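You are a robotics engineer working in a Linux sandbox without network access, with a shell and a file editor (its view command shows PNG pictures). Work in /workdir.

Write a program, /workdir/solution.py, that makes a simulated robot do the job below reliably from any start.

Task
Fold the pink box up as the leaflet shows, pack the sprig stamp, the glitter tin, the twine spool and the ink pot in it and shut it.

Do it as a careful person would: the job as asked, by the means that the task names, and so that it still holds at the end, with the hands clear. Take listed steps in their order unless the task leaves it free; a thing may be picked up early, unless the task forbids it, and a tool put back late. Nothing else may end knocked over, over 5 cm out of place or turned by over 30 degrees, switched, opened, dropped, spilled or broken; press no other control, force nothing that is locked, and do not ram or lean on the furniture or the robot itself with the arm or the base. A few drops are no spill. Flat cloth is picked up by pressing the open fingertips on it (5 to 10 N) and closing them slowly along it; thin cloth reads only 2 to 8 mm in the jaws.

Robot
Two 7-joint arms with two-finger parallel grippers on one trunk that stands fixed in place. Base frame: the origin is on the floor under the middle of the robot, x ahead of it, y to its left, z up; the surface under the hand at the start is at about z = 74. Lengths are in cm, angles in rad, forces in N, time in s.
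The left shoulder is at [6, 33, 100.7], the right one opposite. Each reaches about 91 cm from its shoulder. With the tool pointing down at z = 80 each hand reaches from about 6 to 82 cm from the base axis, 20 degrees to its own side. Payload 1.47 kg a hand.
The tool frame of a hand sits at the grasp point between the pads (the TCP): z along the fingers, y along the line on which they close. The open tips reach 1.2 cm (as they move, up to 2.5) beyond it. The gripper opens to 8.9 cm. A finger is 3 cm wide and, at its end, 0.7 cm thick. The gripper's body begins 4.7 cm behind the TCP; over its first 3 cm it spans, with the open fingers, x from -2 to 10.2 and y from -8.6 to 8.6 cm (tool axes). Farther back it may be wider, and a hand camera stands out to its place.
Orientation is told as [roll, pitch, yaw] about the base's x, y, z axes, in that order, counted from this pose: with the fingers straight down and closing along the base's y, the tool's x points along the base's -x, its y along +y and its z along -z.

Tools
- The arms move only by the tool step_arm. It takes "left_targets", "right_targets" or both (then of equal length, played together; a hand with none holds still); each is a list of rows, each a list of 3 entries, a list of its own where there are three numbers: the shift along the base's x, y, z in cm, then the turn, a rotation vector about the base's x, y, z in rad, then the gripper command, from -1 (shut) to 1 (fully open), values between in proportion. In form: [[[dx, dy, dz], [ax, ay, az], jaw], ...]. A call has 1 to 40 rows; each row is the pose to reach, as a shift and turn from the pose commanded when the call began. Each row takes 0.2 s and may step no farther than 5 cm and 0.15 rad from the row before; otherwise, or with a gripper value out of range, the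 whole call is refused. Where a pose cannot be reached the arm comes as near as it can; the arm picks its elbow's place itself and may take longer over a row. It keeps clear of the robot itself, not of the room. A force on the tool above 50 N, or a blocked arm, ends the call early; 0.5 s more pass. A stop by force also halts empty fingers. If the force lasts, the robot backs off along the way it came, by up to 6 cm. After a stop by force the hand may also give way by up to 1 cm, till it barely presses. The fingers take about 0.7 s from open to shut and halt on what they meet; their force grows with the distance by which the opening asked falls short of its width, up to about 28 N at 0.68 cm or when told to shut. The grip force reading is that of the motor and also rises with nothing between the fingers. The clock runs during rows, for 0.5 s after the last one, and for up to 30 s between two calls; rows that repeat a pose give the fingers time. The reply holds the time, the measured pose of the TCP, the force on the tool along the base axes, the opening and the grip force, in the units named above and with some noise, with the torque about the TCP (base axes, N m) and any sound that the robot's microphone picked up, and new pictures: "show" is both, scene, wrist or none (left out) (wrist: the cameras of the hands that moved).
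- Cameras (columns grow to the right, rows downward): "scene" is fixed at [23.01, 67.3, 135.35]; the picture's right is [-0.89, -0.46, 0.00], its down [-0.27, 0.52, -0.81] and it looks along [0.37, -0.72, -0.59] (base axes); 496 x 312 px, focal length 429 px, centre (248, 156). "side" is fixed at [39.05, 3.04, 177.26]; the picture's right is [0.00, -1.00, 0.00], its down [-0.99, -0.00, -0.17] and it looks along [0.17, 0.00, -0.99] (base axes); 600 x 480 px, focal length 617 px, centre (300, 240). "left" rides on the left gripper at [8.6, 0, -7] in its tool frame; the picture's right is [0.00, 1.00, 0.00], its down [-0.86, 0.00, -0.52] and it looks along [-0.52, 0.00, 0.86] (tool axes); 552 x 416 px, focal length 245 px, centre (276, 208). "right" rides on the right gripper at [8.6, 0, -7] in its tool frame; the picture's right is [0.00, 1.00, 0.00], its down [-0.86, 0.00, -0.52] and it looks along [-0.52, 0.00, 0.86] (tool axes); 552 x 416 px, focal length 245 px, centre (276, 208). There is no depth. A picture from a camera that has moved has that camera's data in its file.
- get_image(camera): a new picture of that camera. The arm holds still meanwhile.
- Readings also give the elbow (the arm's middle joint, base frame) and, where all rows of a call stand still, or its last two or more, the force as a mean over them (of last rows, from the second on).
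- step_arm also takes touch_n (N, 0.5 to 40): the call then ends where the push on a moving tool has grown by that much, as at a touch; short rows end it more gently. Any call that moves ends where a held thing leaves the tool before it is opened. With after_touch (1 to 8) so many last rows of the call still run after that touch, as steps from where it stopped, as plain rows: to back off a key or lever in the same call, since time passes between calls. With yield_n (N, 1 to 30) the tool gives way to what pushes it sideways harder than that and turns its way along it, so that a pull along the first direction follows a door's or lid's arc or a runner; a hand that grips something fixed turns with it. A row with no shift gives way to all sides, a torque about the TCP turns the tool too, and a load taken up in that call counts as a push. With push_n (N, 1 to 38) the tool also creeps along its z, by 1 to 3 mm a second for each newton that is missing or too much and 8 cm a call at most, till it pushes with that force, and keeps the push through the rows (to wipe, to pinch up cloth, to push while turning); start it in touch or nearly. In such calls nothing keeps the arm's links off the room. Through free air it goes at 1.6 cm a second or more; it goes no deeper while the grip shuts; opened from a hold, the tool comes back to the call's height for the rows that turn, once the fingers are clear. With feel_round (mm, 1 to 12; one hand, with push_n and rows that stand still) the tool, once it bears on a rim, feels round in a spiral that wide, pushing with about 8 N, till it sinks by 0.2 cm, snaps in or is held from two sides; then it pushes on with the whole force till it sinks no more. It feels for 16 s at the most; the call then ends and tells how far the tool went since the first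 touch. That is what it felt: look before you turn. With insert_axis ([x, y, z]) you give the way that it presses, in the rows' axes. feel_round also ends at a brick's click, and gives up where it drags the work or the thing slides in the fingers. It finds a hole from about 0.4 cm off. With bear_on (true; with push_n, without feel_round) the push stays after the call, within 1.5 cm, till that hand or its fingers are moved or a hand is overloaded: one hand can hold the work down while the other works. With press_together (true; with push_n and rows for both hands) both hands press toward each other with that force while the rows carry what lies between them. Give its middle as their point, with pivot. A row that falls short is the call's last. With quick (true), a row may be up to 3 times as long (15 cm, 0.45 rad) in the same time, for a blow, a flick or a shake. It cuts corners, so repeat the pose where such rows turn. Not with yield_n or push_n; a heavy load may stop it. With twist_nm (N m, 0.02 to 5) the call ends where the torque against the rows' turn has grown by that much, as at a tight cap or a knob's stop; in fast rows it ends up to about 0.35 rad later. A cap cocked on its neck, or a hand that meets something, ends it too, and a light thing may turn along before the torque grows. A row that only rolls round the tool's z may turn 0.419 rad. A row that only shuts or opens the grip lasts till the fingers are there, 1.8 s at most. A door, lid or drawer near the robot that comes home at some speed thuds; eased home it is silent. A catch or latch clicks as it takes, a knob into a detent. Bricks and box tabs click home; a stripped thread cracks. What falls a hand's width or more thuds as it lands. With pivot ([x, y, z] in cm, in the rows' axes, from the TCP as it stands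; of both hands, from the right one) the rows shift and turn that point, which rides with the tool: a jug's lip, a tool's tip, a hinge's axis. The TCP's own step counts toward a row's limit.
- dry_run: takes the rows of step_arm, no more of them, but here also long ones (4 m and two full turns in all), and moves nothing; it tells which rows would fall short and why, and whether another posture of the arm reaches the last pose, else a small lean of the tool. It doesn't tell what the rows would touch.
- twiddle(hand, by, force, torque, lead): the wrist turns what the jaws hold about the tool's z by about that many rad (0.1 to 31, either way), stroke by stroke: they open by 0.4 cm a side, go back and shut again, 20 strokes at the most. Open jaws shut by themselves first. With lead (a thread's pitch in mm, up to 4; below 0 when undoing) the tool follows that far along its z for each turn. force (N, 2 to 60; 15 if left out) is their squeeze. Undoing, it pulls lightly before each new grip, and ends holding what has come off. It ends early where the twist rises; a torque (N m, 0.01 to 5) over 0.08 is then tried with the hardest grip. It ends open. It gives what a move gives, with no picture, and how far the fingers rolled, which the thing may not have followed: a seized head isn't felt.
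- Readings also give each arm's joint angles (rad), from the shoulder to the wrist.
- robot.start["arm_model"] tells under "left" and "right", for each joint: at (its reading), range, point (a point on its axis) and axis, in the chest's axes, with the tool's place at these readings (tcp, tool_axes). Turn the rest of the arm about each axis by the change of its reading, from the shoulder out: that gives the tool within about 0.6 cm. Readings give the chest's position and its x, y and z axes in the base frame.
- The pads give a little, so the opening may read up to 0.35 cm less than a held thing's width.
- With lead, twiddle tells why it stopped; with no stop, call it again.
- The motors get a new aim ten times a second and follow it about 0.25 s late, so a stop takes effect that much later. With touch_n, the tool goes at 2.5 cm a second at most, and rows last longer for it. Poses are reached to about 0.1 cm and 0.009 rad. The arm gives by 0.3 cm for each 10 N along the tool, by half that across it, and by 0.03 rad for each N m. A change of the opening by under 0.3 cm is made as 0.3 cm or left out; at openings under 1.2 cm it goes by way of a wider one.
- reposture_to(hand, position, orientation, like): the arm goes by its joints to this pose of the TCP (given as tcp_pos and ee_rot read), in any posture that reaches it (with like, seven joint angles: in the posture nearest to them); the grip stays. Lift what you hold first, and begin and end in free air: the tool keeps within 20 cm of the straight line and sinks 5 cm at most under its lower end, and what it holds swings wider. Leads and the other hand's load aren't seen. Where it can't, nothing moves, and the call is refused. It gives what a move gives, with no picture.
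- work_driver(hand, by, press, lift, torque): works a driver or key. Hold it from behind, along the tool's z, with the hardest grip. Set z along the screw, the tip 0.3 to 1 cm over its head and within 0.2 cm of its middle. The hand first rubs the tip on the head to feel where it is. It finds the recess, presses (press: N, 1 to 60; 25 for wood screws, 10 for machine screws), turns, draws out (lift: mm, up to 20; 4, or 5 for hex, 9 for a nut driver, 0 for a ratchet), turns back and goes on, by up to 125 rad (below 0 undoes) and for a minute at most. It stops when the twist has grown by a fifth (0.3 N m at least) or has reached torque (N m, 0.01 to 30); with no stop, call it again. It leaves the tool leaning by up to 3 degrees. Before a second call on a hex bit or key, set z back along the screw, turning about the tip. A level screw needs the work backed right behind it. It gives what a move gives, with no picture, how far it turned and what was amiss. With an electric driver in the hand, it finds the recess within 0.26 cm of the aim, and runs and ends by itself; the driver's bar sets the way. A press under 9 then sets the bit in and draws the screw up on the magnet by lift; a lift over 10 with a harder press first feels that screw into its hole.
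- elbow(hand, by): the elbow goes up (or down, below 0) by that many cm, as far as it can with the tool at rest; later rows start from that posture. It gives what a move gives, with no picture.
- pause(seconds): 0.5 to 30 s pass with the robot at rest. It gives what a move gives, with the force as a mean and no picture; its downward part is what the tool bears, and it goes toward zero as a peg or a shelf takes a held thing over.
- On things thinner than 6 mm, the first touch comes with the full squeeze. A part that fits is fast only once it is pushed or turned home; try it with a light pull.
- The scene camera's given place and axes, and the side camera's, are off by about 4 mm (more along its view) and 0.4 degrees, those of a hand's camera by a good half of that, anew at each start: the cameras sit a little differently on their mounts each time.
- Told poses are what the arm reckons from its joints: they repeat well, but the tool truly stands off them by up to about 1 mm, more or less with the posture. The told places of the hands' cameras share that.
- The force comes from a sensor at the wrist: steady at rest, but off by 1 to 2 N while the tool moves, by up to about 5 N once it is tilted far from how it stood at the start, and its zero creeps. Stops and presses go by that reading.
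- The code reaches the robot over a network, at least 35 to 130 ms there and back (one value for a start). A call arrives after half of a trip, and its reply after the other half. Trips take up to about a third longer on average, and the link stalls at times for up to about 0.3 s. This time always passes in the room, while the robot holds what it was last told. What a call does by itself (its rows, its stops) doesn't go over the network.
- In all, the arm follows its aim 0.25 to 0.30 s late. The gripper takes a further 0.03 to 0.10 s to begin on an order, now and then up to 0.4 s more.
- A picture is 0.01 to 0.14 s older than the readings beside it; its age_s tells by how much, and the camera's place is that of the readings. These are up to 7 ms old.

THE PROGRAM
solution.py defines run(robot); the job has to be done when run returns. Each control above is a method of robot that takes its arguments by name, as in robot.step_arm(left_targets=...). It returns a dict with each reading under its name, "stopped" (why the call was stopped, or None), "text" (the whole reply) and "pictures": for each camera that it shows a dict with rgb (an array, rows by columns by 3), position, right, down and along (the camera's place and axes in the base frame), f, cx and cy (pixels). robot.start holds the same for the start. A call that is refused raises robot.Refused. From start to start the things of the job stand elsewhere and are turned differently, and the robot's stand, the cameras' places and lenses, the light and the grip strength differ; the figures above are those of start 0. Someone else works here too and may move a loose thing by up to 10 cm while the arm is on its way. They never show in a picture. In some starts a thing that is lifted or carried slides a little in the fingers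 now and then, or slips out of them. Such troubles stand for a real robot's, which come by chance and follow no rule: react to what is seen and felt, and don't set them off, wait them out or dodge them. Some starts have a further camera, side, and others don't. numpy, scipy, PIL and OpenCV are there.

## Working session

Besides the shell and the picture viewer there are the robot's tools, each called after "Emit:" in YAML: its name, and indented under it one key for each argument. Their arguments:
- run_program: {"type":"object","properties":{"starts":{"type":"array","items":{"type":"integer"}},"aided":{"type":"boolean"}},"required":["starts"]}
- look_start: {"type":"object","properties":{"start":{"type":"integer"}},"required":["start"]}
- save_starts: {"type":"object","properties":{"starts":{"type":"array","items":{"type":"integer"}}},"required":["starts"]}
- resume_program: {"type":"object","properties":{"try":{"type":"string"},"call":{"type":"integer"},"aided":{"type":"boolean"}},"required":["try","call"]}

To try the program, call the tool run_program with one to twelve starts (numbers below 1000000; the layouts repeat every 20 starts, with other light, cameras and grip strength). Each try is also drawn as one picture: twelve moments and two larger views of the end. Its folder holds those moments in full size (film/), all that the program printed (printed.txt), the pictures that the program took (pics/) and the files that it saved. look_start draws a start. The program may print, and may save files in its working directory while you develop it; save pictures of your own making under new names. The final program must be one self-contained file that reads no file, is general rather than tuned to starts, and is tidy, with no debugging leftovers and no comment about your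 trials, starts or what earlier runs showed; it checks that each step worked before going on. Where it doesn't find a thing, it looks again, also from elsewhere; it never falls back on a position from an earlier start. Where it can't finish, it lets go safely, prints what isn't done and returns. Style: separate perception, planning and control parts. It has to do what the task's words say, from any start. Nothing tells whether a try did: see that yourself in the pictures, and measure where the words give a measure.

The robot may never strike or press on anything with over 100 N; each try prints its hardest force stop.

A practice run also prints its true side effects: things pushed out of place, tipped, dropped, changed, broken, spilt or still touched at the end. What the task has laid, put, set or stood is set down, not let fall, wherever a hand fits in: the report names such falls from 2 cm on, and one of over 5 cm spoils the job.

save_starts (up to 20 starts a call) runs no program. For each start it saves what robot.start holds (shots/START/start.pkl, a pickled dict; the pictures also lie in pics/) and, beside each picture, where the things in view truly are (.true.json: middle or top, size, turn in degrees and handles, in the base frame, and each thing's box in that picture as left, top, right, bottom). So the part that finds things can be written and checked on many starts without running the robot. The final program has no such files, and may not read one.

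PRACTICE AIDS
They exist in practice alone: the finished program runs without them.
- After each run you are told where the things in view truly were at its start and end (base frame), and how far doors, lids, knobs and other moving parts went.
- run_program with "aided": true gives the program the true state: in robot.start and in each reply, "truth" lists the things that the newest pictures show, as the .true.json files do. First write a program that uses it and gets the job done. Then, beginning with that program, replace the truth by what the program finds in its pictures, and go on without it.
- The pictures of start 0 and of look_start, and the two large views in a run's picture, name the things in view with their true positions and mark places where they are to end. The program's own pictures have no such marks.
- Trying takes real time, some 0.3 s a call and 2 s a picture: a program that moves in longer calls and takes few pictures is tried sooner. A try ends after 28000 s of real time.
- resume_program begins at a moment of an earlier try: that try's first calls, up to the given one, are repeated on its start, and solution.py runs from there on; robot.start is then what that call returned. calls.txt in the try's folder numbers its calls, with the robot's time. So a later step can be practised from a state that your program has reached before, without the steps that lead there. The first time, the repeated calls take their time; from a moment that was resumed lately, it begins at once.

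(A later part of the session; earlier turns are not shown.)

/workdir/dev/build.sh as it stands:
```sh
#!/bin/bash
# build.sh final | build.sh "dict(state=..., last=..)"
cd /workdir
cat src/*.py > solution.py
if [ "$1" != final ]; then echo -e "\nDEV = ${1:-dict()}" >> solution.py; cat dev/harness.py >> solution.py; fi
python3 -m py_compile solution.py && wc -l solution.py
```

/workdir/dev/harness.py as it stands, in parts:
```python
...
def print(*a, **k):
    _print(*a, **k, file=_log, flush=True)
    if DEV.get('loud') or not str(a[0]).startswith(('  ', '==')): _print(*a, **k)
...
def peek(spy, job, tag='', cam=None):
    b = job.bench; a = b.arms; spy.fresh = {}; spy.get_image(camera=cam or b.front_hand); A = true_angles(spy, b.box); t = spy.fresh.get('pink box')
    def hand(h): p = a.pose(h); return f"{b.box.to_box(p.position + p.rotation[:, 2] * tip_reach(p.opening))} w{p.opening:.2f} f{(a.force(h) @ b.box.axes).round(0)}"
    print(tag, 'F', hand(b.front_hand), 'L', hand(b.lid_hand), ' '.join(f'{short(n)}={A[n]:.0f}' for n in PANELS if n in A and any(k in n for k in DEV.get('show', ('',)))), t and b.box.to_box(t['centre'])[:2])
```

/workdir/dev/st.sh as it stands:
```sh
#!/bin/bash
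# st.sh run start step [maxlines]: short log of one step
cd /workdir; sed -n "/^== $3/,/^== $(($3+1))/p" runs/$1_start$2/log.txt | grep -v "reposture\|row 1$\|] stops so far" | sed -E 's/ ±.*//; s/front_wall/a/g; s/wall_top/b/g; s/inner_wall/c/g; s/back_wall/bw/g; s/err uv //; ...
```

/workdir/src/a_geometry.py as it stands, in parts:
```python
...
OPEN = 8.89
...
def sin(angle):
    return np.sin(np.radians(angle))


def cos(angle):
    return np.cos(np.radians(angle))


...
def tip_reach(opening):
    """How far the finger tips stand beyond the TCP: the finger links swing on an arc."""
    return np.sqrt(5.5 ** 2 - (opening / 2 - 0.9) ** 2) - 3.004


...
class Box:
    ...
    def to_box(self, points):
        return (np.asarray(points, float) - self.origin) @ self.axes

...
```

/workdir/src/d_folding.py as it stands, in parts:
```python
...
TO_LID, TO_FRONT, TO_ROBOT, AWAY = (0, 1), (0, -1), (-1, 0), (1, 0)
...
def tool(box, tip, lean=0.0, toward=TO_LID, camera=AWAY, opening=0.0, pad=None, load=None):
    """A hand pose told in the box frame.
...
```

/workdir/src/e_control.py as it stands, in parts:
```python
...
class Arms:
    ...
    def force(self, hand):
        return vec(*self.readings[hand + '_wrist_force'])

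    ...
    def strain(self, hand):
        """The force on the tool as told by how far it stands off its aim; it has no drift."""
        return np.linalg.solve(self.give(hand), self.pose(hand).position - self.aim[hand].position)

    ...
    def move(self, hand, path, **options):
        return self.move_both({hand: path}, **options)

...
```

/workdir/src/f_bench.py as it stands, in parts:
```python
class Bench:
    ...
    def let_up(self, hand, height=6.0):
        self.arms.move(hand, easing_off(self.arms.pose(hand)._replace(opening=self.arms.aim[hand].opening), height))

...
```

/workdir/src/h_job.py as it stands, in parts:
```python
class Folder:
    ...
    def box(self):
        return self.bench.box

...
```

```bash
cd /workdir; for s in 2 4 15 14; do echo "#### $s"; dev/st.sh 070 $s 2 45; done
```

```text
#### 2
== 2 (call 132, t 296)
 survey v31 box [42.7 7.1] 272.8 [-0.01 -0.11] yaw -0.2 a=1/0 b=-3/-0 c=-3/-0 Fside=-1/? Nside=-2/0
v32 c139 L ag 0.99 [-0.09 0.06] yaw 0.0 
v33 c142 F ag 0.99 [-0.18 -0.26] yaw -0.8 Fside=1/0
v34 c148 F ag 0.99 [-0.24 0.03] yaw -0.2 Nside=1/0
v35 c154 F ag 0.99 [0.01 0.16] yaw -0.4 a=2/-0 b=-1/-0 c=-0/-0 Fside=54/53 Nside=53/51
v36 c164 F ag 0.99 [0.04 0.08] yaw -0.4 a=16/12 b=15/32 c=16/1 Fside=55/53 Nside=53/51
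v37 c167 F ag 1.00 [-0.1 0.09] yaw 0.1 b=15/32 c=16/1 Nside=50/51
v38 c176 L ag 0.99 [-0.07 0.23] yaw -0.1 b=15/32 c=16/1 Fside=57/53 Nside=93/92
v39 c181 F ag 0.99 [-0.17 -0.02] yaw -0.9 b=15/32 c=16/1 Fside=53/53
v40 c187 F ag 0.98 [ 0.02 -0.04] yaw -0.8 a=15/12 b=16/32 c=16/1 Fside=93/92 Nside=92/92
v41 c193 F ag 0.98 [0.05 0.12] yaw -0.6 a=51/50 b=45/57 c=44/34 Fside=88/92 Nside=91/92
 [194] stopped in row 28 (left hand): the held thing left the tool
v42 c222 F ag 0.99 [0.01 0.13] yaw -0.4 a=48/48 b=44/47 c=44/45 Fside=57/55 Nside=55/55
!!: the inner wall has sprung out
== 2 (call 227, t 511)
 survey v44 box [43.2 7.3] 273.8 [-0.02 0.05] yaw -0.2 a=42/48 b=45/47 c=44/45 Fside=54/55 Nside=55/55
v45 c232 F ag 0.98 [0.14 0.43] yaw -0.4 a=42/48
 survey v47 box [43. 7.5] 272.7 [-0.05 0.04] yaw -0.3 a=39/44 b=44/49 c=47/46 Fside=53/54 Nside=53/54
v48 c241 L ag 0.98 [-0.2 0.13] yaw 0.1 
v49 c244 F ag 0.99 [-0.05 0.11] yaw -0.5 a=44/44 b=45/49 c=48/46 Fside=55/54 Nside=54/54
v50 c247 F ag 0.99 [-0.2 0.05] yaw -0.7 Nside=53/54
v51 c256 L ag 0.99 [-0.12 0.18] yaw -0.6 a=44/31 b=45/69 c=48/65 Fside=59/54 Ffe=88/98 Nside=87/86 Nfe=90/108
v52 c261 F ag 0.98 [ 0.31 -0.02] yaw -0.3 b=45/57 Fside=63/53
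v53 c267 F ag 0.98 [0.06 0.02] yaw -0.2 a=42/41 b=53/57 c=53/52 Fside=87/92 Ffe=88/114 Nside=92/92
!!: the fingers did not close on the front wall
== 2 (call 273, t 609)
 survey v55 box [43.3 7. ] 271.7 [-0.07 0.1 ] yaw -0.3 a=44/50 b=44/43 c=51/50 Fside=54/? Nside=55/56
v56 c277 L ag 0.99 [-0.27 0.24] yaw 0.3 
v57 c280 F ag 0.99 [-0.09 0.15] yaw -0.5 a=50/50 b=41/43 c=49/50 Fside=57/56 Nside=57/56
v58 c283 F ag 0.99 [-0.19 0.05] yaw -0.5 Nside=55/56
v59 c292 L ag 0.99 [-0.14 0.2 ] yaw -0.4 a=50/35 b=41/64 c=49/69 Fside=57/53 Ffe=88/100 Nside=86/84 Nfe=90/116
!!: the right hand found nothing to press on
== 2 (call 299, t 662)
 survey v61 box [43.6 6.9] 270.7 [-0.04 0.06] yaw -0.3 a=35/40 b=46/52 c=53/55 Fside=52/? Nside=54/54
v62 c303 L ag 0.97 [-0.17 0.12] yaw 0.1 
v63 c306 F ag 0.99 [0. 0.07] yaw -0.6 a=40/40 b=51/52 c=52/55 Fside=54/53 Nside=55/54
v64 c309 F ag 0.99 [-0.14 0.02] yaw -0.6 Nside=53/54
v65 c318 L ag 0.99 [-0.03 0.19] yaw -0.7 a=40/31 b=51/64 c=52/71 Fside=59/53 Ffe=88/97 Nside=89/88 Nfe=90/108
v66 c323 F ag 0.99 [ 0.19 -0.1 ] yaw -0.7 Fside=60/53 Ffe=88/95
 [326] stopped in row 5 (left hand): the held thing left the tool
v67 c330 F ag 0.98 [-0.08 0.05] yaw -0.4 a=44/42 b=54/53 c=52/56 Fside=92/92 Nside=93/92
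 [333] stopped in row 5 (right hand): the held thing left the tool
 [341] heard: click, click
v68 c354 F ag 0.99 [-0.18 0.16] yaw -0.0 a=90/89 b=94/93 c=90/86 Fside=88/90 Nside=92/90
#### 4
== 2 (call 140, t 280)
 survey v27 box [47.8 6. ] 269.7 [0.14 0. ] yaw -0.3 a=-1/0 b=2/-0 c=-5/-0 Fside=0/? Nside=-3/0
v28 c147 L ag 0.99 [ 0. -0.1] yaw -0.4 
v29 c150 F ag 0.99 [-0.06 -0.16] yaw -0.5 Fside=1/0
v30 c156 F ag 0.99 [-0.05 0. ] yaw 0.1 Nside=1/0
v31 c162 F ag 0.99 [0.08 0.12] yaw -0.4 a=2/0 b=2/-0 c=-4/-0 Fside=54/53 Nside=53/52
v32 c172 F ag 0.99 [0.05 0.04] yaw -0.3 a=3/0 b=9/8 c=-4/-1 Fside=54/53 Nside=52/52
v33 c182 F ag 0.99 [0.07 0.1 ] yaw -0.3 a=27/25 b=10/14 c=1/1 Fside=54/53 Nside=53/52
v34 c185 F ag 1.00 [0.1 0.01] yaw 0.3 Nside=49/52
v35 c194 L ag 1.00 [-0.14 0.03] yaw -0.3 Fside=53/52 Nside=92/92
!!: the right hand found nothing to press on
== 2 (call 201, t 412)
 survey v37 box [48.5 6.1] 272.0 [-0.02 0.07] yaw 0.0 a=26/25 b=7/14 c=4/1 Fside=50/? Nside=54/53
v38 c205 L ag 0.99 [-0.06 0.14] yaw -0.3 
v39 c208 F ag 0.99 [-0.01 0.16] yaw -0.4 a=27/25 b=7/14 c=4/1 Fside=53/52 Nside=54/53
v40 c211 F ag 1.00 [-0. 0.07] yaw 0.2 b=7/14 Nside=51/53
v41 c220 L ag 0.99 [-0.13 0.06] yaw -0.3 b=7/14 Fside=51/51 Nside=92/92
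v42 c225 F ag 0.99 [-0.08 -0.03] yaw -0.8 b=7/14 Fside=49/51
v43 c231 F ag 0.98 [0.02 0.16] yaw -0.7 a=27/25 b=7/14 c=4/1 Fside=95/92 Nside=91/92
v44 c237 F ag 0.97 [0. 0.1] yaw -0.6 a=51/50 b=43/57 c=46/34 Fside=92/92 Nside=92/92
!!: the fingers did not close on the front wall
== 2 (call 245, t 510)
 survey v46 box [49.1 5.3] 271.9 [-0. 0.04] yaw -0.1 a=46/48 b=38/31 c=49/63 Fside=50/? Nside=56/55
v47 c250 F ag 0.99 [0.08 0.18] yaw -0.3 b=38/31 c=49/63
 survey v49 box [48.2 5.7] 270.9 [0.17 0.07] yaw -0.1 a=38/43 b=48/32 c=55/64 Fside=53/? Nside=52/54
v50 c259 L ag 0.99 [-0.07 0.07] yaw 0.4 c=55/64
v51 c262 F ag 0.99 [0.04 0.16] yaw -1.1 a=41/43 b=36/32 c=57/64 Fside=54/54 Nside=55/54
v52 c265 F ag 0.99 [0.08 0.03] yaw -0.9 c=57/64 Nside=50/54
v53 c274 L ag 0.99 [-0.08 -0.01] yaw -0.2 a=41/33 b=36/48 c=57/86 Fside=56/54 Ffe=89/96 Nside=88/88 Nfe=90/101
v54 c279 F ag 0.99 [ 0.23 -0.03] yaw -0.2 c=57/67 Fside=58/53
v55 c285 F ag 0.98 [0.13 0.25] yaw -0.8 a=39/41 b=52/37 c=46/67 Fside=90/92 Ffe=89/105 Nside=91/92
 [286] stopped in row 36 (left hand): the held thing left the tool
 [288] stopped in row 5 (right hand): the held thing left the tool
 [299] heard: click, click
v56 c311 F ag 0.99 [-0.01 0.19] yaw -0.5 a=89/89 b=90/92 c=90/87 Fside=90/89 Nside=90/89
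== 3 (call 312, t 641)
#### 15
== 2 (call 163, t 326)
 survey v36 box [43.3 -6.9] 87.3 [-0.14 0.22] yaw 0.3 a=2/0 b=-3/-0 c=-1/-0 Fside=2/? Nside=4/-0
v37 c170 L ag 0.98 [-0.14 0.49] yaw 0.8 
v38 c173 F ag 0.99 [-0.02 0.04] yaw 0.8 Fside=2/0
v39 c179 F ag 0.99 [-0.15 0.17] yaw 0.1 Nside=1/0
v40 c185 F ag 0.99 [-0.07 0.26] yaw 0.7 a=2/0 b=0/-0 c=-1/-0 Fside=53/53 Nside=52/52
v41 c195 F ag 0.99 [-0.06 0.3 ] yaw 0.5 a=15/11 b=14/32 c=15/1 Fside=54/53 Nside=51/52
v42 c198 F ag 1.00 [-0.04 0.23] yaw -0.3 b=14/32 c=15/1 Nside=49/52
v43 c207 L ag 1.00 [-0.17 -0.03] yaw 0.5 b=14/32 c=15/1 Fside=57/53 Nside=94/92
v44 c212 F ag 1.00 [-0.25 0.3 ] yaw 0.6 b=14/32 c=15/1 Fside=49/53
 [217] stopped in row 14 (left hand): the held thing left the tool
v45 c219 F ag 0.99 [-0.04 0.39] yaw 0.2 a=14/11 b=15/32 c=14/1 Fside=52/? Nside=91/92 Nbe=91/84
!!: a side has got away
== 2 (call 223, t 451)
 survey v47 box [43.3 -6.9] 86.3 [0.01 0.26] yaw 0.3 a=10/11 b=23/32 c=12/1 Fside=44/? Nside=56/54
v48 c228 F ag 0.99 [0.02 0.4 ] yaw 0.5 b=23/32 c=12/1
 survey v50 box [43.2 -7. ] 87.3 [-0.01 0.2 ] yaw 0.3 a=11/11 b=22/32 c=13/1 Fside=43/? Nside=56/54
v51 c237 L ag 0.99 [-0.28 0.03] yaw 0.1 Nbe=91/83
v52 c240 F ag 0.99 [0.01 0.31] yaw 0.7 a=14/11 b=16/32 c=13/1 Fside=41/42 Nside=50/54 Nbe=91/83
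v53 c243 F ag 1.00 [0.04 0.3 ] yaw -0.1 b=16/32 c=13/1 Nside=51/54 Nbe=91/83
v54 c252 L ag 1.00 [-0.14 -0.03] yaw 0.6 b=16/32 c=13/1 Fside=46/42 Nside=93/92 Nbe=91/83
v55 c257 F ag 1.00 [-0.21 0.29] yaw 1.5 b=16/32 c=13/1 Fside=37/42 Nbe=91/83
v56 c263 F ag 0.98 [-0.06 0.4 ] yaw 1.1 a=15/11 b=15/32 c=14/1 Fside=91/92 Nside=91/92 Nbe=91/78
v57 c269 F ag 0.98 [-0.05 0.45] yaw 1.1 a=51/52 b=44/58 c=43/32 Fside=91/92 Nside=90/91 Nbe=91/76
 [270] stopped in row 20 (left hand): the held thing left the tool
!!: the fingers did not close on the front wall
== 2 (call 279, t 575)
 survey v59 box [44.4 -5.2] 87.6 [0.02 0.11] yaw 0.6 a=50/52 b=40/35 c=48/57 Fside=52/? Nside=56/? Nbe=91/72
v60 c284 F ag 0.99 [0.07 0.33] yaw 0.9 c=48/57
 survey v62 box [43.4 -6.9] 88.6 [-0.01 0.11] yaw 0.6 a=39/40 b=47/47 c=55/60 Fside=53/? Nside=55/53
v63 c293 L ag 0.97 [-0.32 0.54] yaw 0.3 Nbe=91/72
v64 c296 F ag 0.99 [-0.07 0.34] yaw 0.9 a=41/40 b=50/47 c=52/60 Fside=53/53 Nside=53/53 Nbe=91/72
v65 c299 F ag 0.99 [-0.09 0.25] yaw 0.8 c=52/60 Nside=52/53 Nbe=91/72
v66 c308 L ag 0.99 [-0.13 -0. ] yaw 1.2 a=41/33 b=50/58 c=52/77 Fside=60/53 Ffe=90/97 Nside=88/87 Nfe=91/110 Nbe=91/72
!!: the left hand found nothing to press on
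== 2 (call 315, t 652)
 survey v68 box [43.5 -6.9] 88.7 [0.05 0.13] yaw 0.7 a=39/40 b=51/47 c=55/60 Fside=53/? Nside=55/54
v69 c319 L ag 0.98 [-0.52 0.25] yaw -0.9 Nbe=91/72
v70 c322 F ag 0.99 [-0.07 0.38] yaw 1.0 a=41/40 b=47/47 c=55/60 Fside=52/53 Nside=53/54 Nbe=91/72
v71 c325 F ag 0.99 [-0.08 0.28] yaw 0.9 Nside=52/54 Nbe=91/72
v72 c334 L ag 0.99 [-0.12 -0.02] yaw 1.0 a=41/32 b=47/58 c=55/78 Fside=59/53 Ffe=90/97 Nside=89/88 Nfe=91/109 Nbe=91/72
!!: the left hand found nothing to press on
Not done: raise the sides and roll the front wall in; fold the wings and the flap up; raise the back wall; pack the items; shut the lid
end call 341 t 702 views 72
#### 14
== 2 (call 150, t 301)
 survey v30 box [44.7 6.6] 267.6 [ 0.05 -0. ] yaw 0.6 a=0/0 b=-2/0 c=4/-0 Fside=0/? Nside=-1/-0
v31 c159 L ag 1.00 [ 0.21 -0.16] yaw 0.5 
v32 c162 F ag 1.00 [0.16 0.22] yaw 0.3 Fside=2/0
v33 c168 F ag 1.00 [0.11 0.08] yaw 1.0 Nside=2/0
v34 c174 F ag 0.99 [ 0.02 -0.06] yaw 0.7 a=1/-0 b=2/0 c=-3/-0 Fside=55/53 Nside=57/53
v35 c184 F ag 0.99 [ 0.03 -0.05] yaw 0.7 a=1/1 b=5/4 c=-0/-1 Fside=55/53 Nside=57/53
v36 c194 F ag 0.99 [ 0.04 -0.12] yaw 0.7 a=25/24 b=11/13 c=2/1 Fside=55/53 Nside=57/53
v37 c197 F ag 1.00 [0.02 0.05] yaw 0.9 Nside=53/53
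v38 c206 L ag 1.00 [ 0.22 -0.07] yaw 0.7 Fside=54/53 Nside=92/92
v39 c211 F ag 1.00 [0.23 0.17] yaw 0.9 Fside=56/53
v40 c217 F ag 0.98 [ 0.11 -0.12] yaw 0.8 a=26/24 b=4/13 c=9/1 Fside=90/92 Nside=93/92
v41 c223 F ag 0.96 [-0.01 1.14] yaw 0.4 a=32/50 b=50/56 c=37/27 Fside=91/91 Fbe=90/76 Nside=92/91 Nbe=91/76
!!: the fingers did not close on the front wall
== 2 (call 231, t 484)
 survey v43 box [45.2 6.1] 270.4 [0. 0.05] yaw 0.4 a=47/50 b=43/41 c=39/52 Fside=54/? Nside=53/54
v44 c236 F ag 0.98 [-0.01 0.18] yaw 0.9 c=39/52
 survey v46 box [44.5 6.8] 269.7 [0.07 0.11] yaw -0.3 a=35/39 b=46/52 c=53/56 Fside=55/? Nside=52/53
v47 c245 L ag 0.97 [ 0.27 -0.22] yaw -0.1 
v48 c248 F ag 0.99 [ 0.01 -0.11] yaw 0.2 a=41/39 b=49/52 c=58/56 Fside=55/53 Nside=58/53
v49 c251 F ag 0.99 [0. 0.07] yaw 0.3 Nside=54/53
v50 c260 L ag 1.00 [ 0.27 -0.03] yaw -0.0 a=41/30 b=49/63 c=58/72 Fside=56/53 Nside=88/88 Nfe=90/101
!!: the right hand found nothing to press on
== 2 (call 267, t 558)
 survey v52 box [44.5 6.8] 269.8 [0.05 0.13] yaw -0.2 a=36/39 b=49/52 c=49/56 Fside=56/? Nside=53/54
v53 c271 L ag 0.97 [ 0.21 -0.22] yaw -0.3 c=49/56
v54 c274 F ag 0.99 [ 0.07 -0.09] yaw 0.3 a=40/39 b=51/52 c=55/56 Fside=55/53 Nside=57/54
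v55 c277 F ag 0.99 [0.04 0.08] yaw 0.3 Nside=54/54
v56 c286 L ag 1.00 [ 0.25 -0.01] yaw 0.0 a=40/30 b=51/63 c=55/72 Fside=56/53 Nside=88/88 Nfe=90/103
!!: the right hand found nothing to press on
== 2 (call 293, t 607)
 survey v58 box [44.5 6.8] 269.8 [0.05 0.12] yaw -0.2 a=36/39 b=47/52 c=52/56 Fside=55/? Nside=53/54
v59 c297 L ag 0.98 [ 0.24 -0.15] yaw -0.2 
v60 c300 F ag 0.99 [ 0.1 -0.07] yaw 0.3 a=40/39 b=55/52 c=51/56 Fside=55/53 Nside=56/54
v61 c303 F ag 0.99 [0.09 0.06] yaw 0.3 Nside=54/54
v62 c312 L ag 0.99 [ 0.27 -0.12] yaw 0.7 a=40/31 b=55/62 c=51/70 Fside=54/53 Nside=85/85 Nfe=90/100
!!: the right hand found nothing to press on
Not done: raise the sides and roll the front wall in; fold the wings and the flap up; raise the back wall; pack the items; shut the lid
end call 319 t 656 views 62
```

```bash
cd /workdir; sed -n 1,140p src/a_geometry.py; ls dev; cat dev/x*.py | head -40; grep -n "on_back_ears" -A3 runs/065_start3/solution.py | head -40
```

```text
"""Folds the pink mailer box, packs the four craft items in it and shuts it.

Parts: geometry, perception, planning, control and the job itself.
Lengths are in cm, forces in N and angles in degrees. The box frame has its origin on the table
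under the middle of the base, u across the blank (away from the robot), v toward the lid and z up.
"""
import re
from collections import namedtuple
from contextlib import suppress

import cv2
import numpy as np
from scipy.spatial import cKDTree
from scipy.spatial.transform import Rotation

# ======================================================================================
# Geometry
# ======================================================================================

TABLE_Z = 74.0
TABLE_DEPTH = 59.0
CARD = 0.3
HALF = CARD / 2
OPEN = 8.89
HANDS = {'left': 1, 'right': -1}
SIDES = {'far': 1, 'near': -1}
TOOL_DOWN = np.diag([-1.0, 1.0, -1.0])

Pose = namedtuple('Pose', 'position rotation opening load', defaults=[None])
Panel = namedtuple('Panel', 'parent hinge outward outline')
Shape = namedtuple('Shape', 'width length height round')

ITEMS = {
    'sprig stamp': Shape(4.0, 5.5, 2.2, False),
    'glitter tin': Shape(4.3, 4.3, 2.0, True),
    'twine spool': Shape(3.4, 3.4, 2.0, True),
    'ink pot': Shape(3.6, 3.6, 2.1, True),
}


def vec(*values):
    return np.array(values, float)


def sin(angle):
    return np.sin(np.radians(angle))


def cos(angle):
    return np.cos(np.radians(angle))


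def unit(v):
    return np.asarray(v, float) / np.linalg.norm(v)


def wrap(angle, period=360.0):
    return (angle + period / 2) % period - period / 2


def spin(rotvec):
    return Rotation.from_rotvec(rotvec).as_matrix()


def about_z(angle):
    return np.array([[cos(angle), -sin(angle), 0], [sin(angle), cos(angle), 0], [0, 0, 1]])


def turn_between(start, end):
    return Rotation.from_matrix(end @ start.T).as_rotvec()


def tip_reach(opening):
    """How far the finger tips stand beyond the TCP: the finger links swing on an arc."""
    return np.sqrt(5.5 ** 2 - (opening / 2 - 0.9) ** 2) - 3.004


def block(xs, ys, zs, pitch=2.0):
    """A grid of points that fills a cuboid."""
    axes = [np.linspace(lo, hi, int(abs(hi - lo) / pitch) + 2) for lo, hi in (xs, ys, zs)]
    return np.stack(np.meshgrid(*axes), -1).reshape(-1, 3)


def footprint(shape, yaw):
    """Points round an item's foot; yaw is that of its long side."""
    if shape.round:
        ring = [(cos(a), sin(a), 0) for a in range(0, 360, 20)]
    else:
        ring = [(a, b, 0) for a in (-1, 0, 1) for b in (-1, 0, 1)]
    return np.array(ring) * (shape.length / 2, shape.width / 2, 0) @ about_z(yaw).T


def finger_parts(opening):
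    """Convex point clouds of the fingers and their knuckles, in the tool frame."""
    tip, pad = tip_reach(opening), opening / 2
    parts = []
    for s in (-1, 1):
        parts.append(np.vstack([block((-1.6, 1.6), (s * pad, s * (pad + 0.7)), (tip - 0.9, tip)),
                                block((-1.6, 1.6), (s * pad, s * (pad + 1.4)), (tip - 4.6, tip - 0.9))]))
        parts.append(np.vstack([block((-1.9, 1.9), (s * pad, s * (pad + 2.0)), (tip - 6.0, tip - 4.6)),
                                block((-1.9, 1.9), (s * pad, s * (0.77 * pad + 5.2)), (tip - 9.5, tip - 6.0))]))
    return parts


HAND_BODY = [block((-3.8, 3.8), (-6.0, 6.0), (-17.0, -7.0)),
             block((2.0, 10.2), (-3.0, 3.0), (-11.0, -4.7)),
             block((-5.5, 5.0), (-5.0, 5.0), (-32.0, -11.0), 3.0)]


def hand_parts(pose):
    """Convex point clouds of a hand at a pose, in the base frame; the fingers come first."""
    return [part @ pose.rotation.T + pose.position for part in finger_parts(pose.opening) + HAND_BODY]


def _blank():
    def mirrored(half):
        return half + [(-u, v) for u, v in reversed(half)]

    panels = {
        'base': Panel(None, (0, 8.17), (0, -1), mirrored([(8.65, 8.17), (8.65, -8.15)])),
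        'front wall': Panel('base', (0, -8.15), (0, -1), mirrored([(8.7, -8.15), (8.7, -12.65)])),
        'wall top': Panel('front wall', (0, -12.65), (0, -1), mirrored([(8.3, -12.65), (8.3, -13.33)])),
        'inner wall': Panel('wall top', (0, -13.33), (0, -1), mirrored(
            [(8.3, -13.33), (7.9, -17.62), (6.3, -17.62), (6.3, -17.92), (3.0, -17.92), (3.0, -17.62)])),
        'back wall': Panel(None, (0, 8.17), (0, 1), mirrored([(8.6, 8.17), (8.6, 12.67)])),
        'lid': Panel('back wall', (0, 12.67), (0, 1), mirrored([(8.2, 12.67), (8.2, 27.97)])),
        'flap': Panel('lid', (0, 27.97), (0, 1), mirrored([(7.6, 27.97), (6.5, 31.6)])),
    }
    for name, s in SIDES.items():
        def sided(points):
            return [(s * u, v) for u, v in points]

        side = name + ' side'
        panels[side] = Panel('base', (s * 8.65, 0), (s, 0), sided(
            [(8.65, -7.82), (13.1, -7.82), (13.1, 7.82), (8.65, 7.82)]))
        panels[name + ' front ear'] = Panel(side, (0, -7.82), (0, -1), sided(
            [(8.95, -7.82), (12.95, -7.82), (12.95, -11.7), (12.0, -13.65), (8.95, -13.65)]))
        panels[name + ' back ear'] = Panel(side, (0, 7.82), (0, 1), sided(
            [(8.95, 7.82), (12.95, 7.82), (12.95, 11.2), (12.0, 13.0), (8.95, 13.0)]))
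        panels[name + ' wing'] = Panel('lid', (s * 8.2, 0), (s, 0), sided(
build.sh
colstat.py
e1.py
e10.py
e11.py
e12.py
e13.py
e14.py
e15.py
e16.py
e17.py
e18.py
e19.py
e2.py
e20.py
e3.py
e4.py
e5.py
e6.py
e7.py
e8.py
e9.py
ed.py
fitc.py
geo.py
harness.py
ik.py
kin.py
layouts.py
lg.sh
lib0.py
load.py
mont.py
ov.py
plot.py
pr.sh
q.py
res.py
st.sh
t1.py
t2.py
t3.py
t4.py
top.py
x.py
path = FrontWall(bench.box).pinching()
for a, b in ((0, 4), (4, 8), (8, 13), (13, 17), (17, 19), (19, 21), (21, 23), (23, 26), (26, 30), (30, 34), (34, 42)):
    arms.move(F, path[a:b]); peek(spy, job, f'r{b}', L)
950:def on_back_ears(box, roll, z, force=0.0):
951-    """Open fingers over the two back ears: the near one is on its ear, the far one is rolled up."""
952-    return tool(box, (-5.15 + 0.7 * cos(roll), 7.82, z + 0.7 * sin(roll)), roll, (1, 0), TO_LID, OPEN, (1, 0),
953-                (0, 0, force))
--
958:    return dwell([on_back_ears(box, 12, z, force) for z, force in stages])
959-
960-
961-def taking_both_sides(box):
--
963:    return dwell([on_back_ears(box, roll, 3.2, force) for roll, force in stages])
964-
965-
966-def finger_depth(lean, facing, corners):
--
1758:        bench.travel(back, on_back_ears(self.box, 12, 8))
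1759-        bench.look(back, sweep('near side', 96), sweep('far side', 88))
1760-        if self.box['near side'] < 78 or self.box['far side'] < 35:
1761-            raise Setback('a side did not come up')
```

```bash
cd /workdir; for s in 17 21 36 20 9; do echo "#### $s"; dev/st.sh 070 $s 2 32; done
```

```text
#### 17
== 2 (call 152, t 321)
 survey v28 box [44.6 7.4] 271.9 [0.06 0.13] yaw -0.1 a=3/0 b=-3/0 c=-3/-0 Fside=0/? Nside=-1/-0
v29 c161 L ag 0.99 [0.02 0.25] yaw -0.1 
v30 c164 F ag 0.99 [-0.09 0.01] yaw -0.7 Fside=2/0
v31 c170 F ag 0.99 [-0.03 -0.01] yaw 0.2 Nside=1/0
v32 c176 F ag 0.99 [0.06 0.05] yaw -0.2 a=3/-0 b=-3/0 c=1/-0 Fside=54/52 Nside=53/52
v33 c186 F ag 0.99 [ 0.05 -0.04] yaw -0.2 a=2/0 b=0/0 c=-1/-0 Fside=54/52 Nside=53/52
v34 c196 F ag 0.99 [ 0.07 -0.01] yaw -0.1 a=2/-0 b=2/2 c=-3/-2 Fside=54/52 Nside=53/52
v35 c206 F ag 0.99 [0.07 0.03] yaw 0.0 a=2/0 b=7/6 c=-2/-0 Fside=54/52 Nside=53/52
v36 c216 F ag 0.99 [ 0.07 -0.03] yaw 0.1 a=28/27 b=8/10 c=1/1 Fside=54/52 Nside=53/52
v37 c219 F ag 1.00 [ 0.03 -0.04] yaw 0.3 Nside=50/52
v38 c228 L ag 0.99 [0.01 0.1 ] yaw 0.3 Fside=56/52 Nside=93/92
v39 c233 F ag 1.00 [-0.05 -0.04] yaw -0.1 Fside=52/52
v40 c239 F ag 0.98 [ 0.03 -0.07] yaw -0.1 a=29/27 b=8/10 c=1/1 Fside=92/92 Nside=92/92
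v41 c245 F ag 0.96 [0.03 1.32] yaw 0.1 a=32/50 b=43/56 c=40/23 Fside=99/92 Fbe=89/73 Nside=90/91 Nbe=90/74
 [246] stopped in row 14 (right hand): the held thing left the tool
 [255] stopped in row 11 (left hand): the held thing left the tool
v42 c280 F ag 0.91 [ 0.13 -3.93] yaw -0.1 a=77/13 b=90/48 c=90/23 Fside=54/53 Ffe=88/72 Fbe=89/81 Nside=46/45
!!: the inner wall has sprung out
== 2 (call 285, t 611)
 survey v44 box [45.2 2. ] 274.0 [0.11 0.17] yaw -0.0 a=9/13 b=40/48 c=36/23 Fside=50/? Ffe=88/72 Nside=44/?
v45 c290 F ag 0.99 [ 0.15 -0.06] yaw -0.1 b=40/48 c=36/23 Ffe=88/72
 survey v47 box [44.6 6. ] 271.5 [0.05 0.1 ] yaw 0.5 a=17/13 b=36/48 c=36/23 Fside=47/? Ffe=88/72 Nside=46/45
v48 c299 L ag 0.99 [0. 0.01] yaw 0.5 Ffe=88/72 Fbe=89/81
v49 c302 F ag 0.98 [0.11 0.05] yaw 0.3 a=14/13 b=22/48 c=42/23 Fside=54/53 Ffe=88/72 Fbe=89/81 Nside=46/45
v50 c305 F ag 0.98 [0.07 0.04] yaw -0.5 b=22/48 c=42/23 Fbe=89/81 Nside=43/45
v51 c314 L ag 0.99 [-0.03 0.15] yaw 0.4 b=22/48 c=42/23 Fside=55/53 Ffe=88/72 Fbe=89/81 Nside=93/92
v52 c319 F ag 0.99 [-0.09 0.42] yaw -0.1 b=22/48 c=42/23 Fside=51/53 Ffe=88/72 Fbe=89/81
v53 c325 F ag 0.96 [-0.01 0.2 ] yaw -1.1 a=26/13 b=33/48 c=44/23 Fside=42/? Ffe=88/72 Fbe=89/81 Nside=93/92 Nbe=90/83
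!!: a side has got away
== 2 (call 329, t 701)
 survey v55 box [45.5 6.3] 274.9 [0.05 0.11] yaw -0.1 a=20/13 b=35/48 c=41/23 Fside=48/? Ffe=88/72 Nside=54/54 Nbe=90/83
#### 21
== 2 (call 140, t 286)
 survey v27 box [54.2 3.3] 267.2 [-0.01 0.1 ] yaw 0.2 a=2/0 b=1/-0 c=-5/-0 Fside=-0/? Nside=1/0
v28 c147 L ag 0.99 [-0.05 0.16] yaw 0.2 
v29 c150 F ag 0.94 [-0.02 -0.29] yaw -0.0 Fside=3/0
v30 c156 F ag 0.97 [-0.33 -0.14] yaw -0.8 Nside=4/0
v31 c162 F ag 0.99 [0. 0.21] yaw 0.0 a=0/0 b=1/-0 c=2/-0 Fside=55/53 Nside=52/51
v32 c172 F ag 0.99 [0.04 0.24] yaw 0.2 a=15/12 b=18/33 c=13/1 Fside=55/53 Nside=50/51
v33 c175 F ag 0.99 [-0. -0.07] yaw 1.0 b=18/33 c=13/1 Nside=49/51
v34 c184 L ag 1.00 [-0.07 0.13] yaw 0.2 b=18/33 c=13/1 Fside=55/53 Nside=93/92
v35 c189 F ag 0.99 [-0.07 -0.06] yaw -0.4 b=18/33 c=13/1 Fside=54/53
v36 c195 F ag 0.98 [-0.06 0.11] yaw -0.2 a=15/12 b=20/33 c=13/1 Fside=92/92 Nside=92/92
v37 c201 F ag 0.98 [0.01 0.12] yaw 0.1 a=52/52 b=47/58 c=43/32 Fside=94/92 Nside=92/92
 [204] stopped in row 5 (right hand): the held thing left the tool
v38 c233 F ag 0.99 [-0. 0.34] yaw -0.1 a=49/49 b=45/45 c=45/47 Fside=57/56 Nside=58/56 Nfe=92/86
!!: the inner wall has sprung out
== 2 (call 238, t 499)
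 survey v40 box [55.1 3.6] 270.0 [0. 0.18] yaw -0.0 a=43/49 b=38/45 c=53/47 Fside=53/? Nside=56/56 Nfe=92/86
v41 c243 F ag 0.97 [0.09 0.66] yaw 0.3 a=43/49 b=38/45 c=53/47 Nfe=92/86
 survey v43 box [54.2 3.9] 269.9 [0.01 0.2 ] yaw -0.1 a=37/46 b=44/46 c=50/48 Fside=49/? Nside=55/54 Nfe=92/86
v44 c252 L ag 0.98 [-0.08 0.04] yaw -0.1 Nfe=92/86
v45 c255 F ag 0.99 [0.07 0.3 ] yaw -0.1 a=44/46 b=35/46 c=58/48 Fside=56/54 Nside=56/54 Nfe=92/86
v46 c258 F ag 0.99 [-0. 0.14] yaw 0.1 b=35/46 c=58/48 Nside=54/54 Nfe=92/86
v47 c267 L ag 0.99 [-0.05 0.17] yaw -0.4 a=44/31 b=35/66 c=58/69 Fside=57/54 Ffe=89/97 Nside=88/88 Nfe=92/109
!!: the right hand found nothing to press on
== 2 (call 274, t 574)
 survey v49 box [54.3 3.9] 269.8 [0.06 0.16] yaw -0.2 a=30/39 b=47/57 c=59/56 Fside=54/? Ffe=89/96 Nside=54/54
v50 c278 L ag 0.97 [-0.03 0.04] yaw -0.2 Ffe=89/96
v51 c281 F ag 0.95 [0.11 0.2 ] yaw -0.0 a=39/39 b=48/57 c=60/56 Fside=56/53 Nside=57/54
v52 c284 F ag 0.99 [0.03 0.05] yaw 0.1 b=48/57 Nside=53/54
v53 c293 L ag 0.99 [-0.09 0.15] yaw -0.5 a=39/31 b=48/66 c=60/68 Fside=57/53 Ffe=89/97 Nside=87/87 Nfe=92/107
!!: the right hand found nothing to press on
== 2 (call 300, t 624)
#### 36
== 2 (call 248, t 542)
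 survey v49 box [53.9 4. ] 271.8 [-0.04 -0.13] yaw 0.8 a=2/0 b=-0/0 c=-1/-0 Fside=1/? Nside=-2/0
v50 c257 L ag 0.99 [ 0.13 -0.13] yaw 0.6 
v51 c260 F ag 0.99 [0.04 0.03] yaw 0.1 Fside=2/0
v52 c266 F ag 0.99 [ 0.04 -0.04] yaw 1.3 Nside=1/0
v53 c272 F ag 0.99 [ 0.01 -0.2 ] yaw 0.7 a=-1/0 b=2/0 c=6/-0 Fside=54/53 Nside=55/51
v54 c282 F ag 0.99 [ 0.04 -0.29] yaw 0.6 a=29/28 b=7/6 c=-1/1 Fside=55/53 Nside=54/51
v55 c285 F ag 1.00 [-0.05 -0.12] yaw 0.8 Nside=53/51
v56 c294 L ag 1.00 [ 0.33 -0.04] yaw 0.8 Fside=54/53 Nside=90/91
!!: the right hand found nothing to press on
== 2 (call 301, t 657)
 survey v58 box [54. 3.8] 271.6 [ 0.01 -0.04] yaw 0.6 a=27/28 b=2/6 c=3/1 Fside=53/? Nside=51/53
v59 c305 L ag 0.99 [ 0.16 -0.33] yaw 0.7 
v60 c308 F ag 0.99 [ 0.08 -0.2 ] yaw 0.7 a=30/28 b=6/6 c=-2/1 Fside=55/53 Nside=55/53
v61 c311 F ag 0.99 [-0.03 -0.02] yaw 0.8 Nside=55/53
v62 c320 L ag 1.00 [0.34 0.03] yaw 1.0 Fside=53/53 Nside=91/91
v63 c325 F ag 1.00 [0.18 0.09] yaw 1.1 Fside=56/53
v64 c331 F ag 0.98 [ 0.01 -0.12] yaw 0.5 a=28/27 b=6/6 c=-1/1 Fside=91/92 Nside=93/92
v65 c337 F ag 0.98 [-0.35 -1.35] yaw -0.2 a=69/52 b=42/59 c=46/16 Fside=88/92 Fbe=89/109 Nside=98/92 Nbe=92/107
 [338] stopped in row 32 (left hand): the held thing left the tool
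v66 c373 F ag 0.92 [ 0.05 -3.44] yaw 0.3 a=58/13 b=99/48 c=98/16 Fside=54/53 Ffe=90/69 Nside=59/47
!!: the inner wall has sprung out
== 2 (call 376, t 813)
 survey v68 box [54. -2.3] 270.2 [0.01 0.01] yaw 0.2 a=12/13 b=32/48 c=30/16 Fside=47/? Nside=46/47
v69 c381 F ag 0.98 [-0. 0.] yaw 0.3 b=32/48 c=30/16 Fside=47/53 Ffe=90/69
 survey v71 box [53.8 3.1] 270.5 [-0.1 -0.01] yaw 0.5 a=19/13 b=31/48 c=29/16 Fside=46/? Ffe=90/69 Nside=47/47
v72 c390 L ag 0.99 [ 0.22 -0.09] yaw 0.3 Fside=46/53 Ffe=90/69
v73 c393 F ag 0.99 [ 0.09 -0.24] yaw 0.3 a=16/13 b=36/48 c=26/16 Fside=55/53 Ffe=90/69 Nside=49/47
v74 c396 F ag 0.98 [-0.13 -0.04] yaw 0.5 b=36/48 c=26/16 Nside=48/47
v75 c405 L ag 1.00 [ 0.25 -0.05] yaw 0.5 b=36/48 c=26/16 Fside=53/53 Ffe=90/69 Nside=89/90
!!: the right hand found nothing to press on
end call 412 t 889 views 75
#### 20
== 2 (call 149, t 329)
 survey v30 box [54.8 2.8] 268.7 [ 0.05 -0.03] yaw -0.3 a=2/0 b=-2/0 c=-1/-0 Fside=1/? Nside=-0/0
v31 c159 F ag 0.99 [ 0.1 -0.04] yaw -0.5 
 survey v33 box [54.4 3.3] 269.5 [0.02 0.09] yaw 0.5 a=3/0 b=-2/0 c=-2/-0 Fside=0/? Nside=0/0
v34 c168 L ag 0.99 [0.09 0.06] yaw 0.4 
v35 c171 F ag 0.99 [ 0.11 -0.02] yaw -0.0 Fside=2/0
v36 c177 F ag 1.00 [0.02 0.04] yaw -0.1 Nside=2/0
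v37 c183 F ag 0.99 [ 0.01 -0.05] yaw 0.2 a=1/0 b=-0/-0 c=1/-0 Fside=53/52 Nside=53/52
v38 c193 F ag 0.99 [ 0.04 -0.04] yaw 0.2 a=2/0 b=-2/-0 c=1/0 Fside=52/52 Nside=53/52
v39 c203 F ag 0.99 [ 0.02 -0.12] yaw 0.2 a=2/0 b=-2/-0 c=1/-0 Fside=52/52 Nside=52/52
v40 c213 F ag 0.99 [ 0.06 -0.09] yaw 0.2 a=2/0 b=1/1 c=-2/-1 Fside=52/52 Nside=52/52
v41 c223 F ag 0.99 [ 0.06 -0.07] yaw -0.8 a=2/0 b=-1/1 c=0/-1 Fside=52/52 Nside=52/52
v42 c233 F ag 0.99 [ 0.06 -0.09] yaw -0.7 a=1/-0 b=-0/1 c=0/-1 Fside=52/52 Nside=52/52
!!: the front wall does not come off the table
== 2 (call 246, t 548)
 survey v44 box [54.5 3.2] 269.7 [-0. 0.06] yaw -0.3 a=2/0 b=-1/1 c=-2/-1 Fside=50/? Nside=52/52
v45 c250 L ag 0.99 [0.07 0.08] yaw -0.3 
v46 c253 F ag 0.99 [ 0.11 -0.05] yaw -0.6 a=2/0 b=-2/1 c=2/-1 Fside=52/52 Nside=53/52
v47 c263 F ag 0.99 [ 0.02 -0.05] yaw -0.5 a=2/-0 b=0/1 c=-1/-1 Fside=52/52 Nside=53/52
v48 c273 F ag 0.99 [ 0.02 -0.07] yaw -0.4 a=1/-0 b=1/1 c=-1/-1 Fside=52/52 Nside=53/52
v49 c283 F ag 0.99 [ 0.02 -0.05] yaw -0.5 a=2/0 b=3/4 c=-0/-0 Fside=52/52 Nside=52/52
v50 c293 F ag 0.99 [ 0.07 -0.1 ] yaw -0.4 a=29/28 b=7/7 c=-1/1 Fside=52/52 Nside=52/52
v51 c296 F ag 1.00 [0. 0.02] yaw 0.0 Nside=52/52
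v52 c305 L ag 1.00 [0.19 0.06] yaw -0.1 Fside=54/52 Nside=92/91
v53 c310 F ag 1.00 [ 0.15 -0.03] yaw 0.0 Fside=53/52
v54 c316 F ag 0.98 [ 0.17 -0.12] yaw 0.1 a=29/28 b=6/7 c=-1/1 Fside=90/92 Nside=91/92
v55 c322 F ag 0.97 [ 0.15 -1.24] yaw 0.4 a=66/52 b=28/59 c=42/15 Fside=89/92 Fbe=89/104 Nside=90/92 Nbe=91/108
v56 c328 F ag 0.97 [-0.28 0.27] yaw -0.1 a=49/52 b=55/59 c=46/38 Fside=87/90 Nside=95/91
 [331] stopped in row 5 (right hand): the held thing left the tool
 [341] heard: click, click
v57 c352 F ag 0.99 [-0.02 0.05] yaw -0.4 a=88/89 b=99/94 c=90/86 Fside=94/90 Nside=90/90
== 3 (call 353, t 776)
#### 9
== 2 (call 165, t 336)
 survey v33 box [44.1 -6.6] 87.5 [0.03 0.16] yaw 0.5 a=1/0 b=-2/-0 c=1/-0 Fside=1/? Nside=1/-0
v34 c172 L ag 0.99 [0.14 0.09] yaw 0.7 
v35 c175 F ag 1.00 [0.04 0.14] yaw 0.7 Fside=2/0
v36 c181 F ag 0.99 [-0. 0.16] yaw 0.1 Nside=1/0
v37 c187 F ag 0.99 [0.02 0.16] yaw 0.5 a=2/0 b=0/-0 c=-1/-0 Fside=54/53 Nside=54/52
v38 c197 F ag 0.99 [0.01 0.08] yaw 0.5 a=1/0 b=6/5 c=-2/-1 Fside=54/52 Nside=54/52
v39 c207 F ag 0.99 [0.03 0.12] yaw 0.5 a=24/21 b=13/19 c=4/1 Fside=54/52 Nside=53/52
v40 c210 F ag 1.00 [0.06 0.19] yaw 0.0 b=13/19 Nside=51/52
v41 c219 L ag 1.00 [0.01 0.05] yaw 0.4 b=13/19 Fside=53/52 Nside=92/92
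v42 c224 F ag 1.00 [0.03 0.16] yaw -0.0 b=13/19 Fside=53/52
v43 c230 F ag 0.98 [-0.03 0.11] yaw 0.7 a=24/21 b=13/19 c=4/1 Fside=91/92 Nside=92/92
v44 c236 F ag 0.98 [-0.09 -0.08] yaw -0.3 a=52/50 b=45/42 c=50/54 Fside=92/92 Nside=93/92
 [239] stopped in row 5 (left hand): the held thing left the tool
 [248] heard: click, click
v45 c258 F ag 0.99 [-0.41 0.18] yaw -0.9 a=91/89 b=90/92 c=90/87 Fside=94/89 Nside=94/89
== 3 (call 259, t 545)
```

```bash
cd /workdir; grep -c . runs/065_start*/printed.txt; grep -h "sides and roll" runs/065_start*/printed.txt runs/062_start*/printed.txt; cat > dev/x.py <<'E'
def pose(roll, z, force, corner, opening):
    return tool(bench.box, (corner + 0.7 * cos(roll), 7.82, z + 0.7 * sin(roll)), roll, (1, 0), TO_LID, opening, (1, 0), (0, 0, force))
def rep(tag):
    p = arms.pose(L); tip = bench.box.to_box(p.position + p.rotation[:, 2] * tip_reach(p.opening))
    print(tag, 'tip', tip, 'w %.2f' % p.opening, 'f', (arms.force(L) @ bench.box.axes).round(1), 'strain', (arms.strain(L) @ bench.box.axes).round(1))
for roll, corner, opening in ((14, -4.8, 8.2), (12, -4.8, OPEN), (12, -5.15, OPEN), (12, -5.6, OPEN), (12, -6.2, OPEN)):
    print('---', roll, corner, opening)
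    arms.move(L, [pose(roll, 6, 0, corner, opening)] * 4)
    for z, f in ((4.4, 0), (4.1, 0), (3.8, 0), (3.6, 3), (3.6, 6), (3.4, 10), (3.3, 10)):
        arms.move(L, [pose(roll, z, f, corner, opening)] * 3); rep(f'z{z} f{f}')
        if arms.force(L)[2] > 18: break
    peek(spy, job, 'end', L)
    bench.let_up(L, 3)
E
dev/build.sh "dict(state='/workdir/runs/070_start4/v035.pkl', snippet='/workdir/dev/x.py', loud=True, show=('side','ear'))"
```

```text
runs/065_start10/printed.txt:2
runs/065_start11/printed.txt:2
runs/065_start13/printed.txt:2
runs/065_start15/printed.txt:6
runs/065_start2/printed.txt:6
runs/065_start3/printed.txt:3
runs/065_start4/printed.txt:6
runs/065_start5/printed.txt:2
runs/065_start6/printed.txt:4
runs/065_start7/printed.txt:2
Could not raise the sides and roll the front wall in yet: the fingers did not close on the front wall
Could not raise the sides and roll the front wall in yet: a side has got away
Could not raise the sides and roll the front wall in yet: a side has got away
Could not raise the sides and roll the front wall in yet: the inner wall has sprung out
Could not raise the sides and roll the front wall in yet: a hand does not reach that far
Could not raise the sides and roll the front wall in yet: a hand does not reach that far
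Could not raise the sides and roll the front wall in yet: a hand does not reach that far
Could not raise the sides and roll the front wall in yet: a hand does not reach that far
Not done: raise the sides and roll the front wall in; fold the wings and the flap up; raise the back wall; pack the items; shut the lid
2208 solution.py
```

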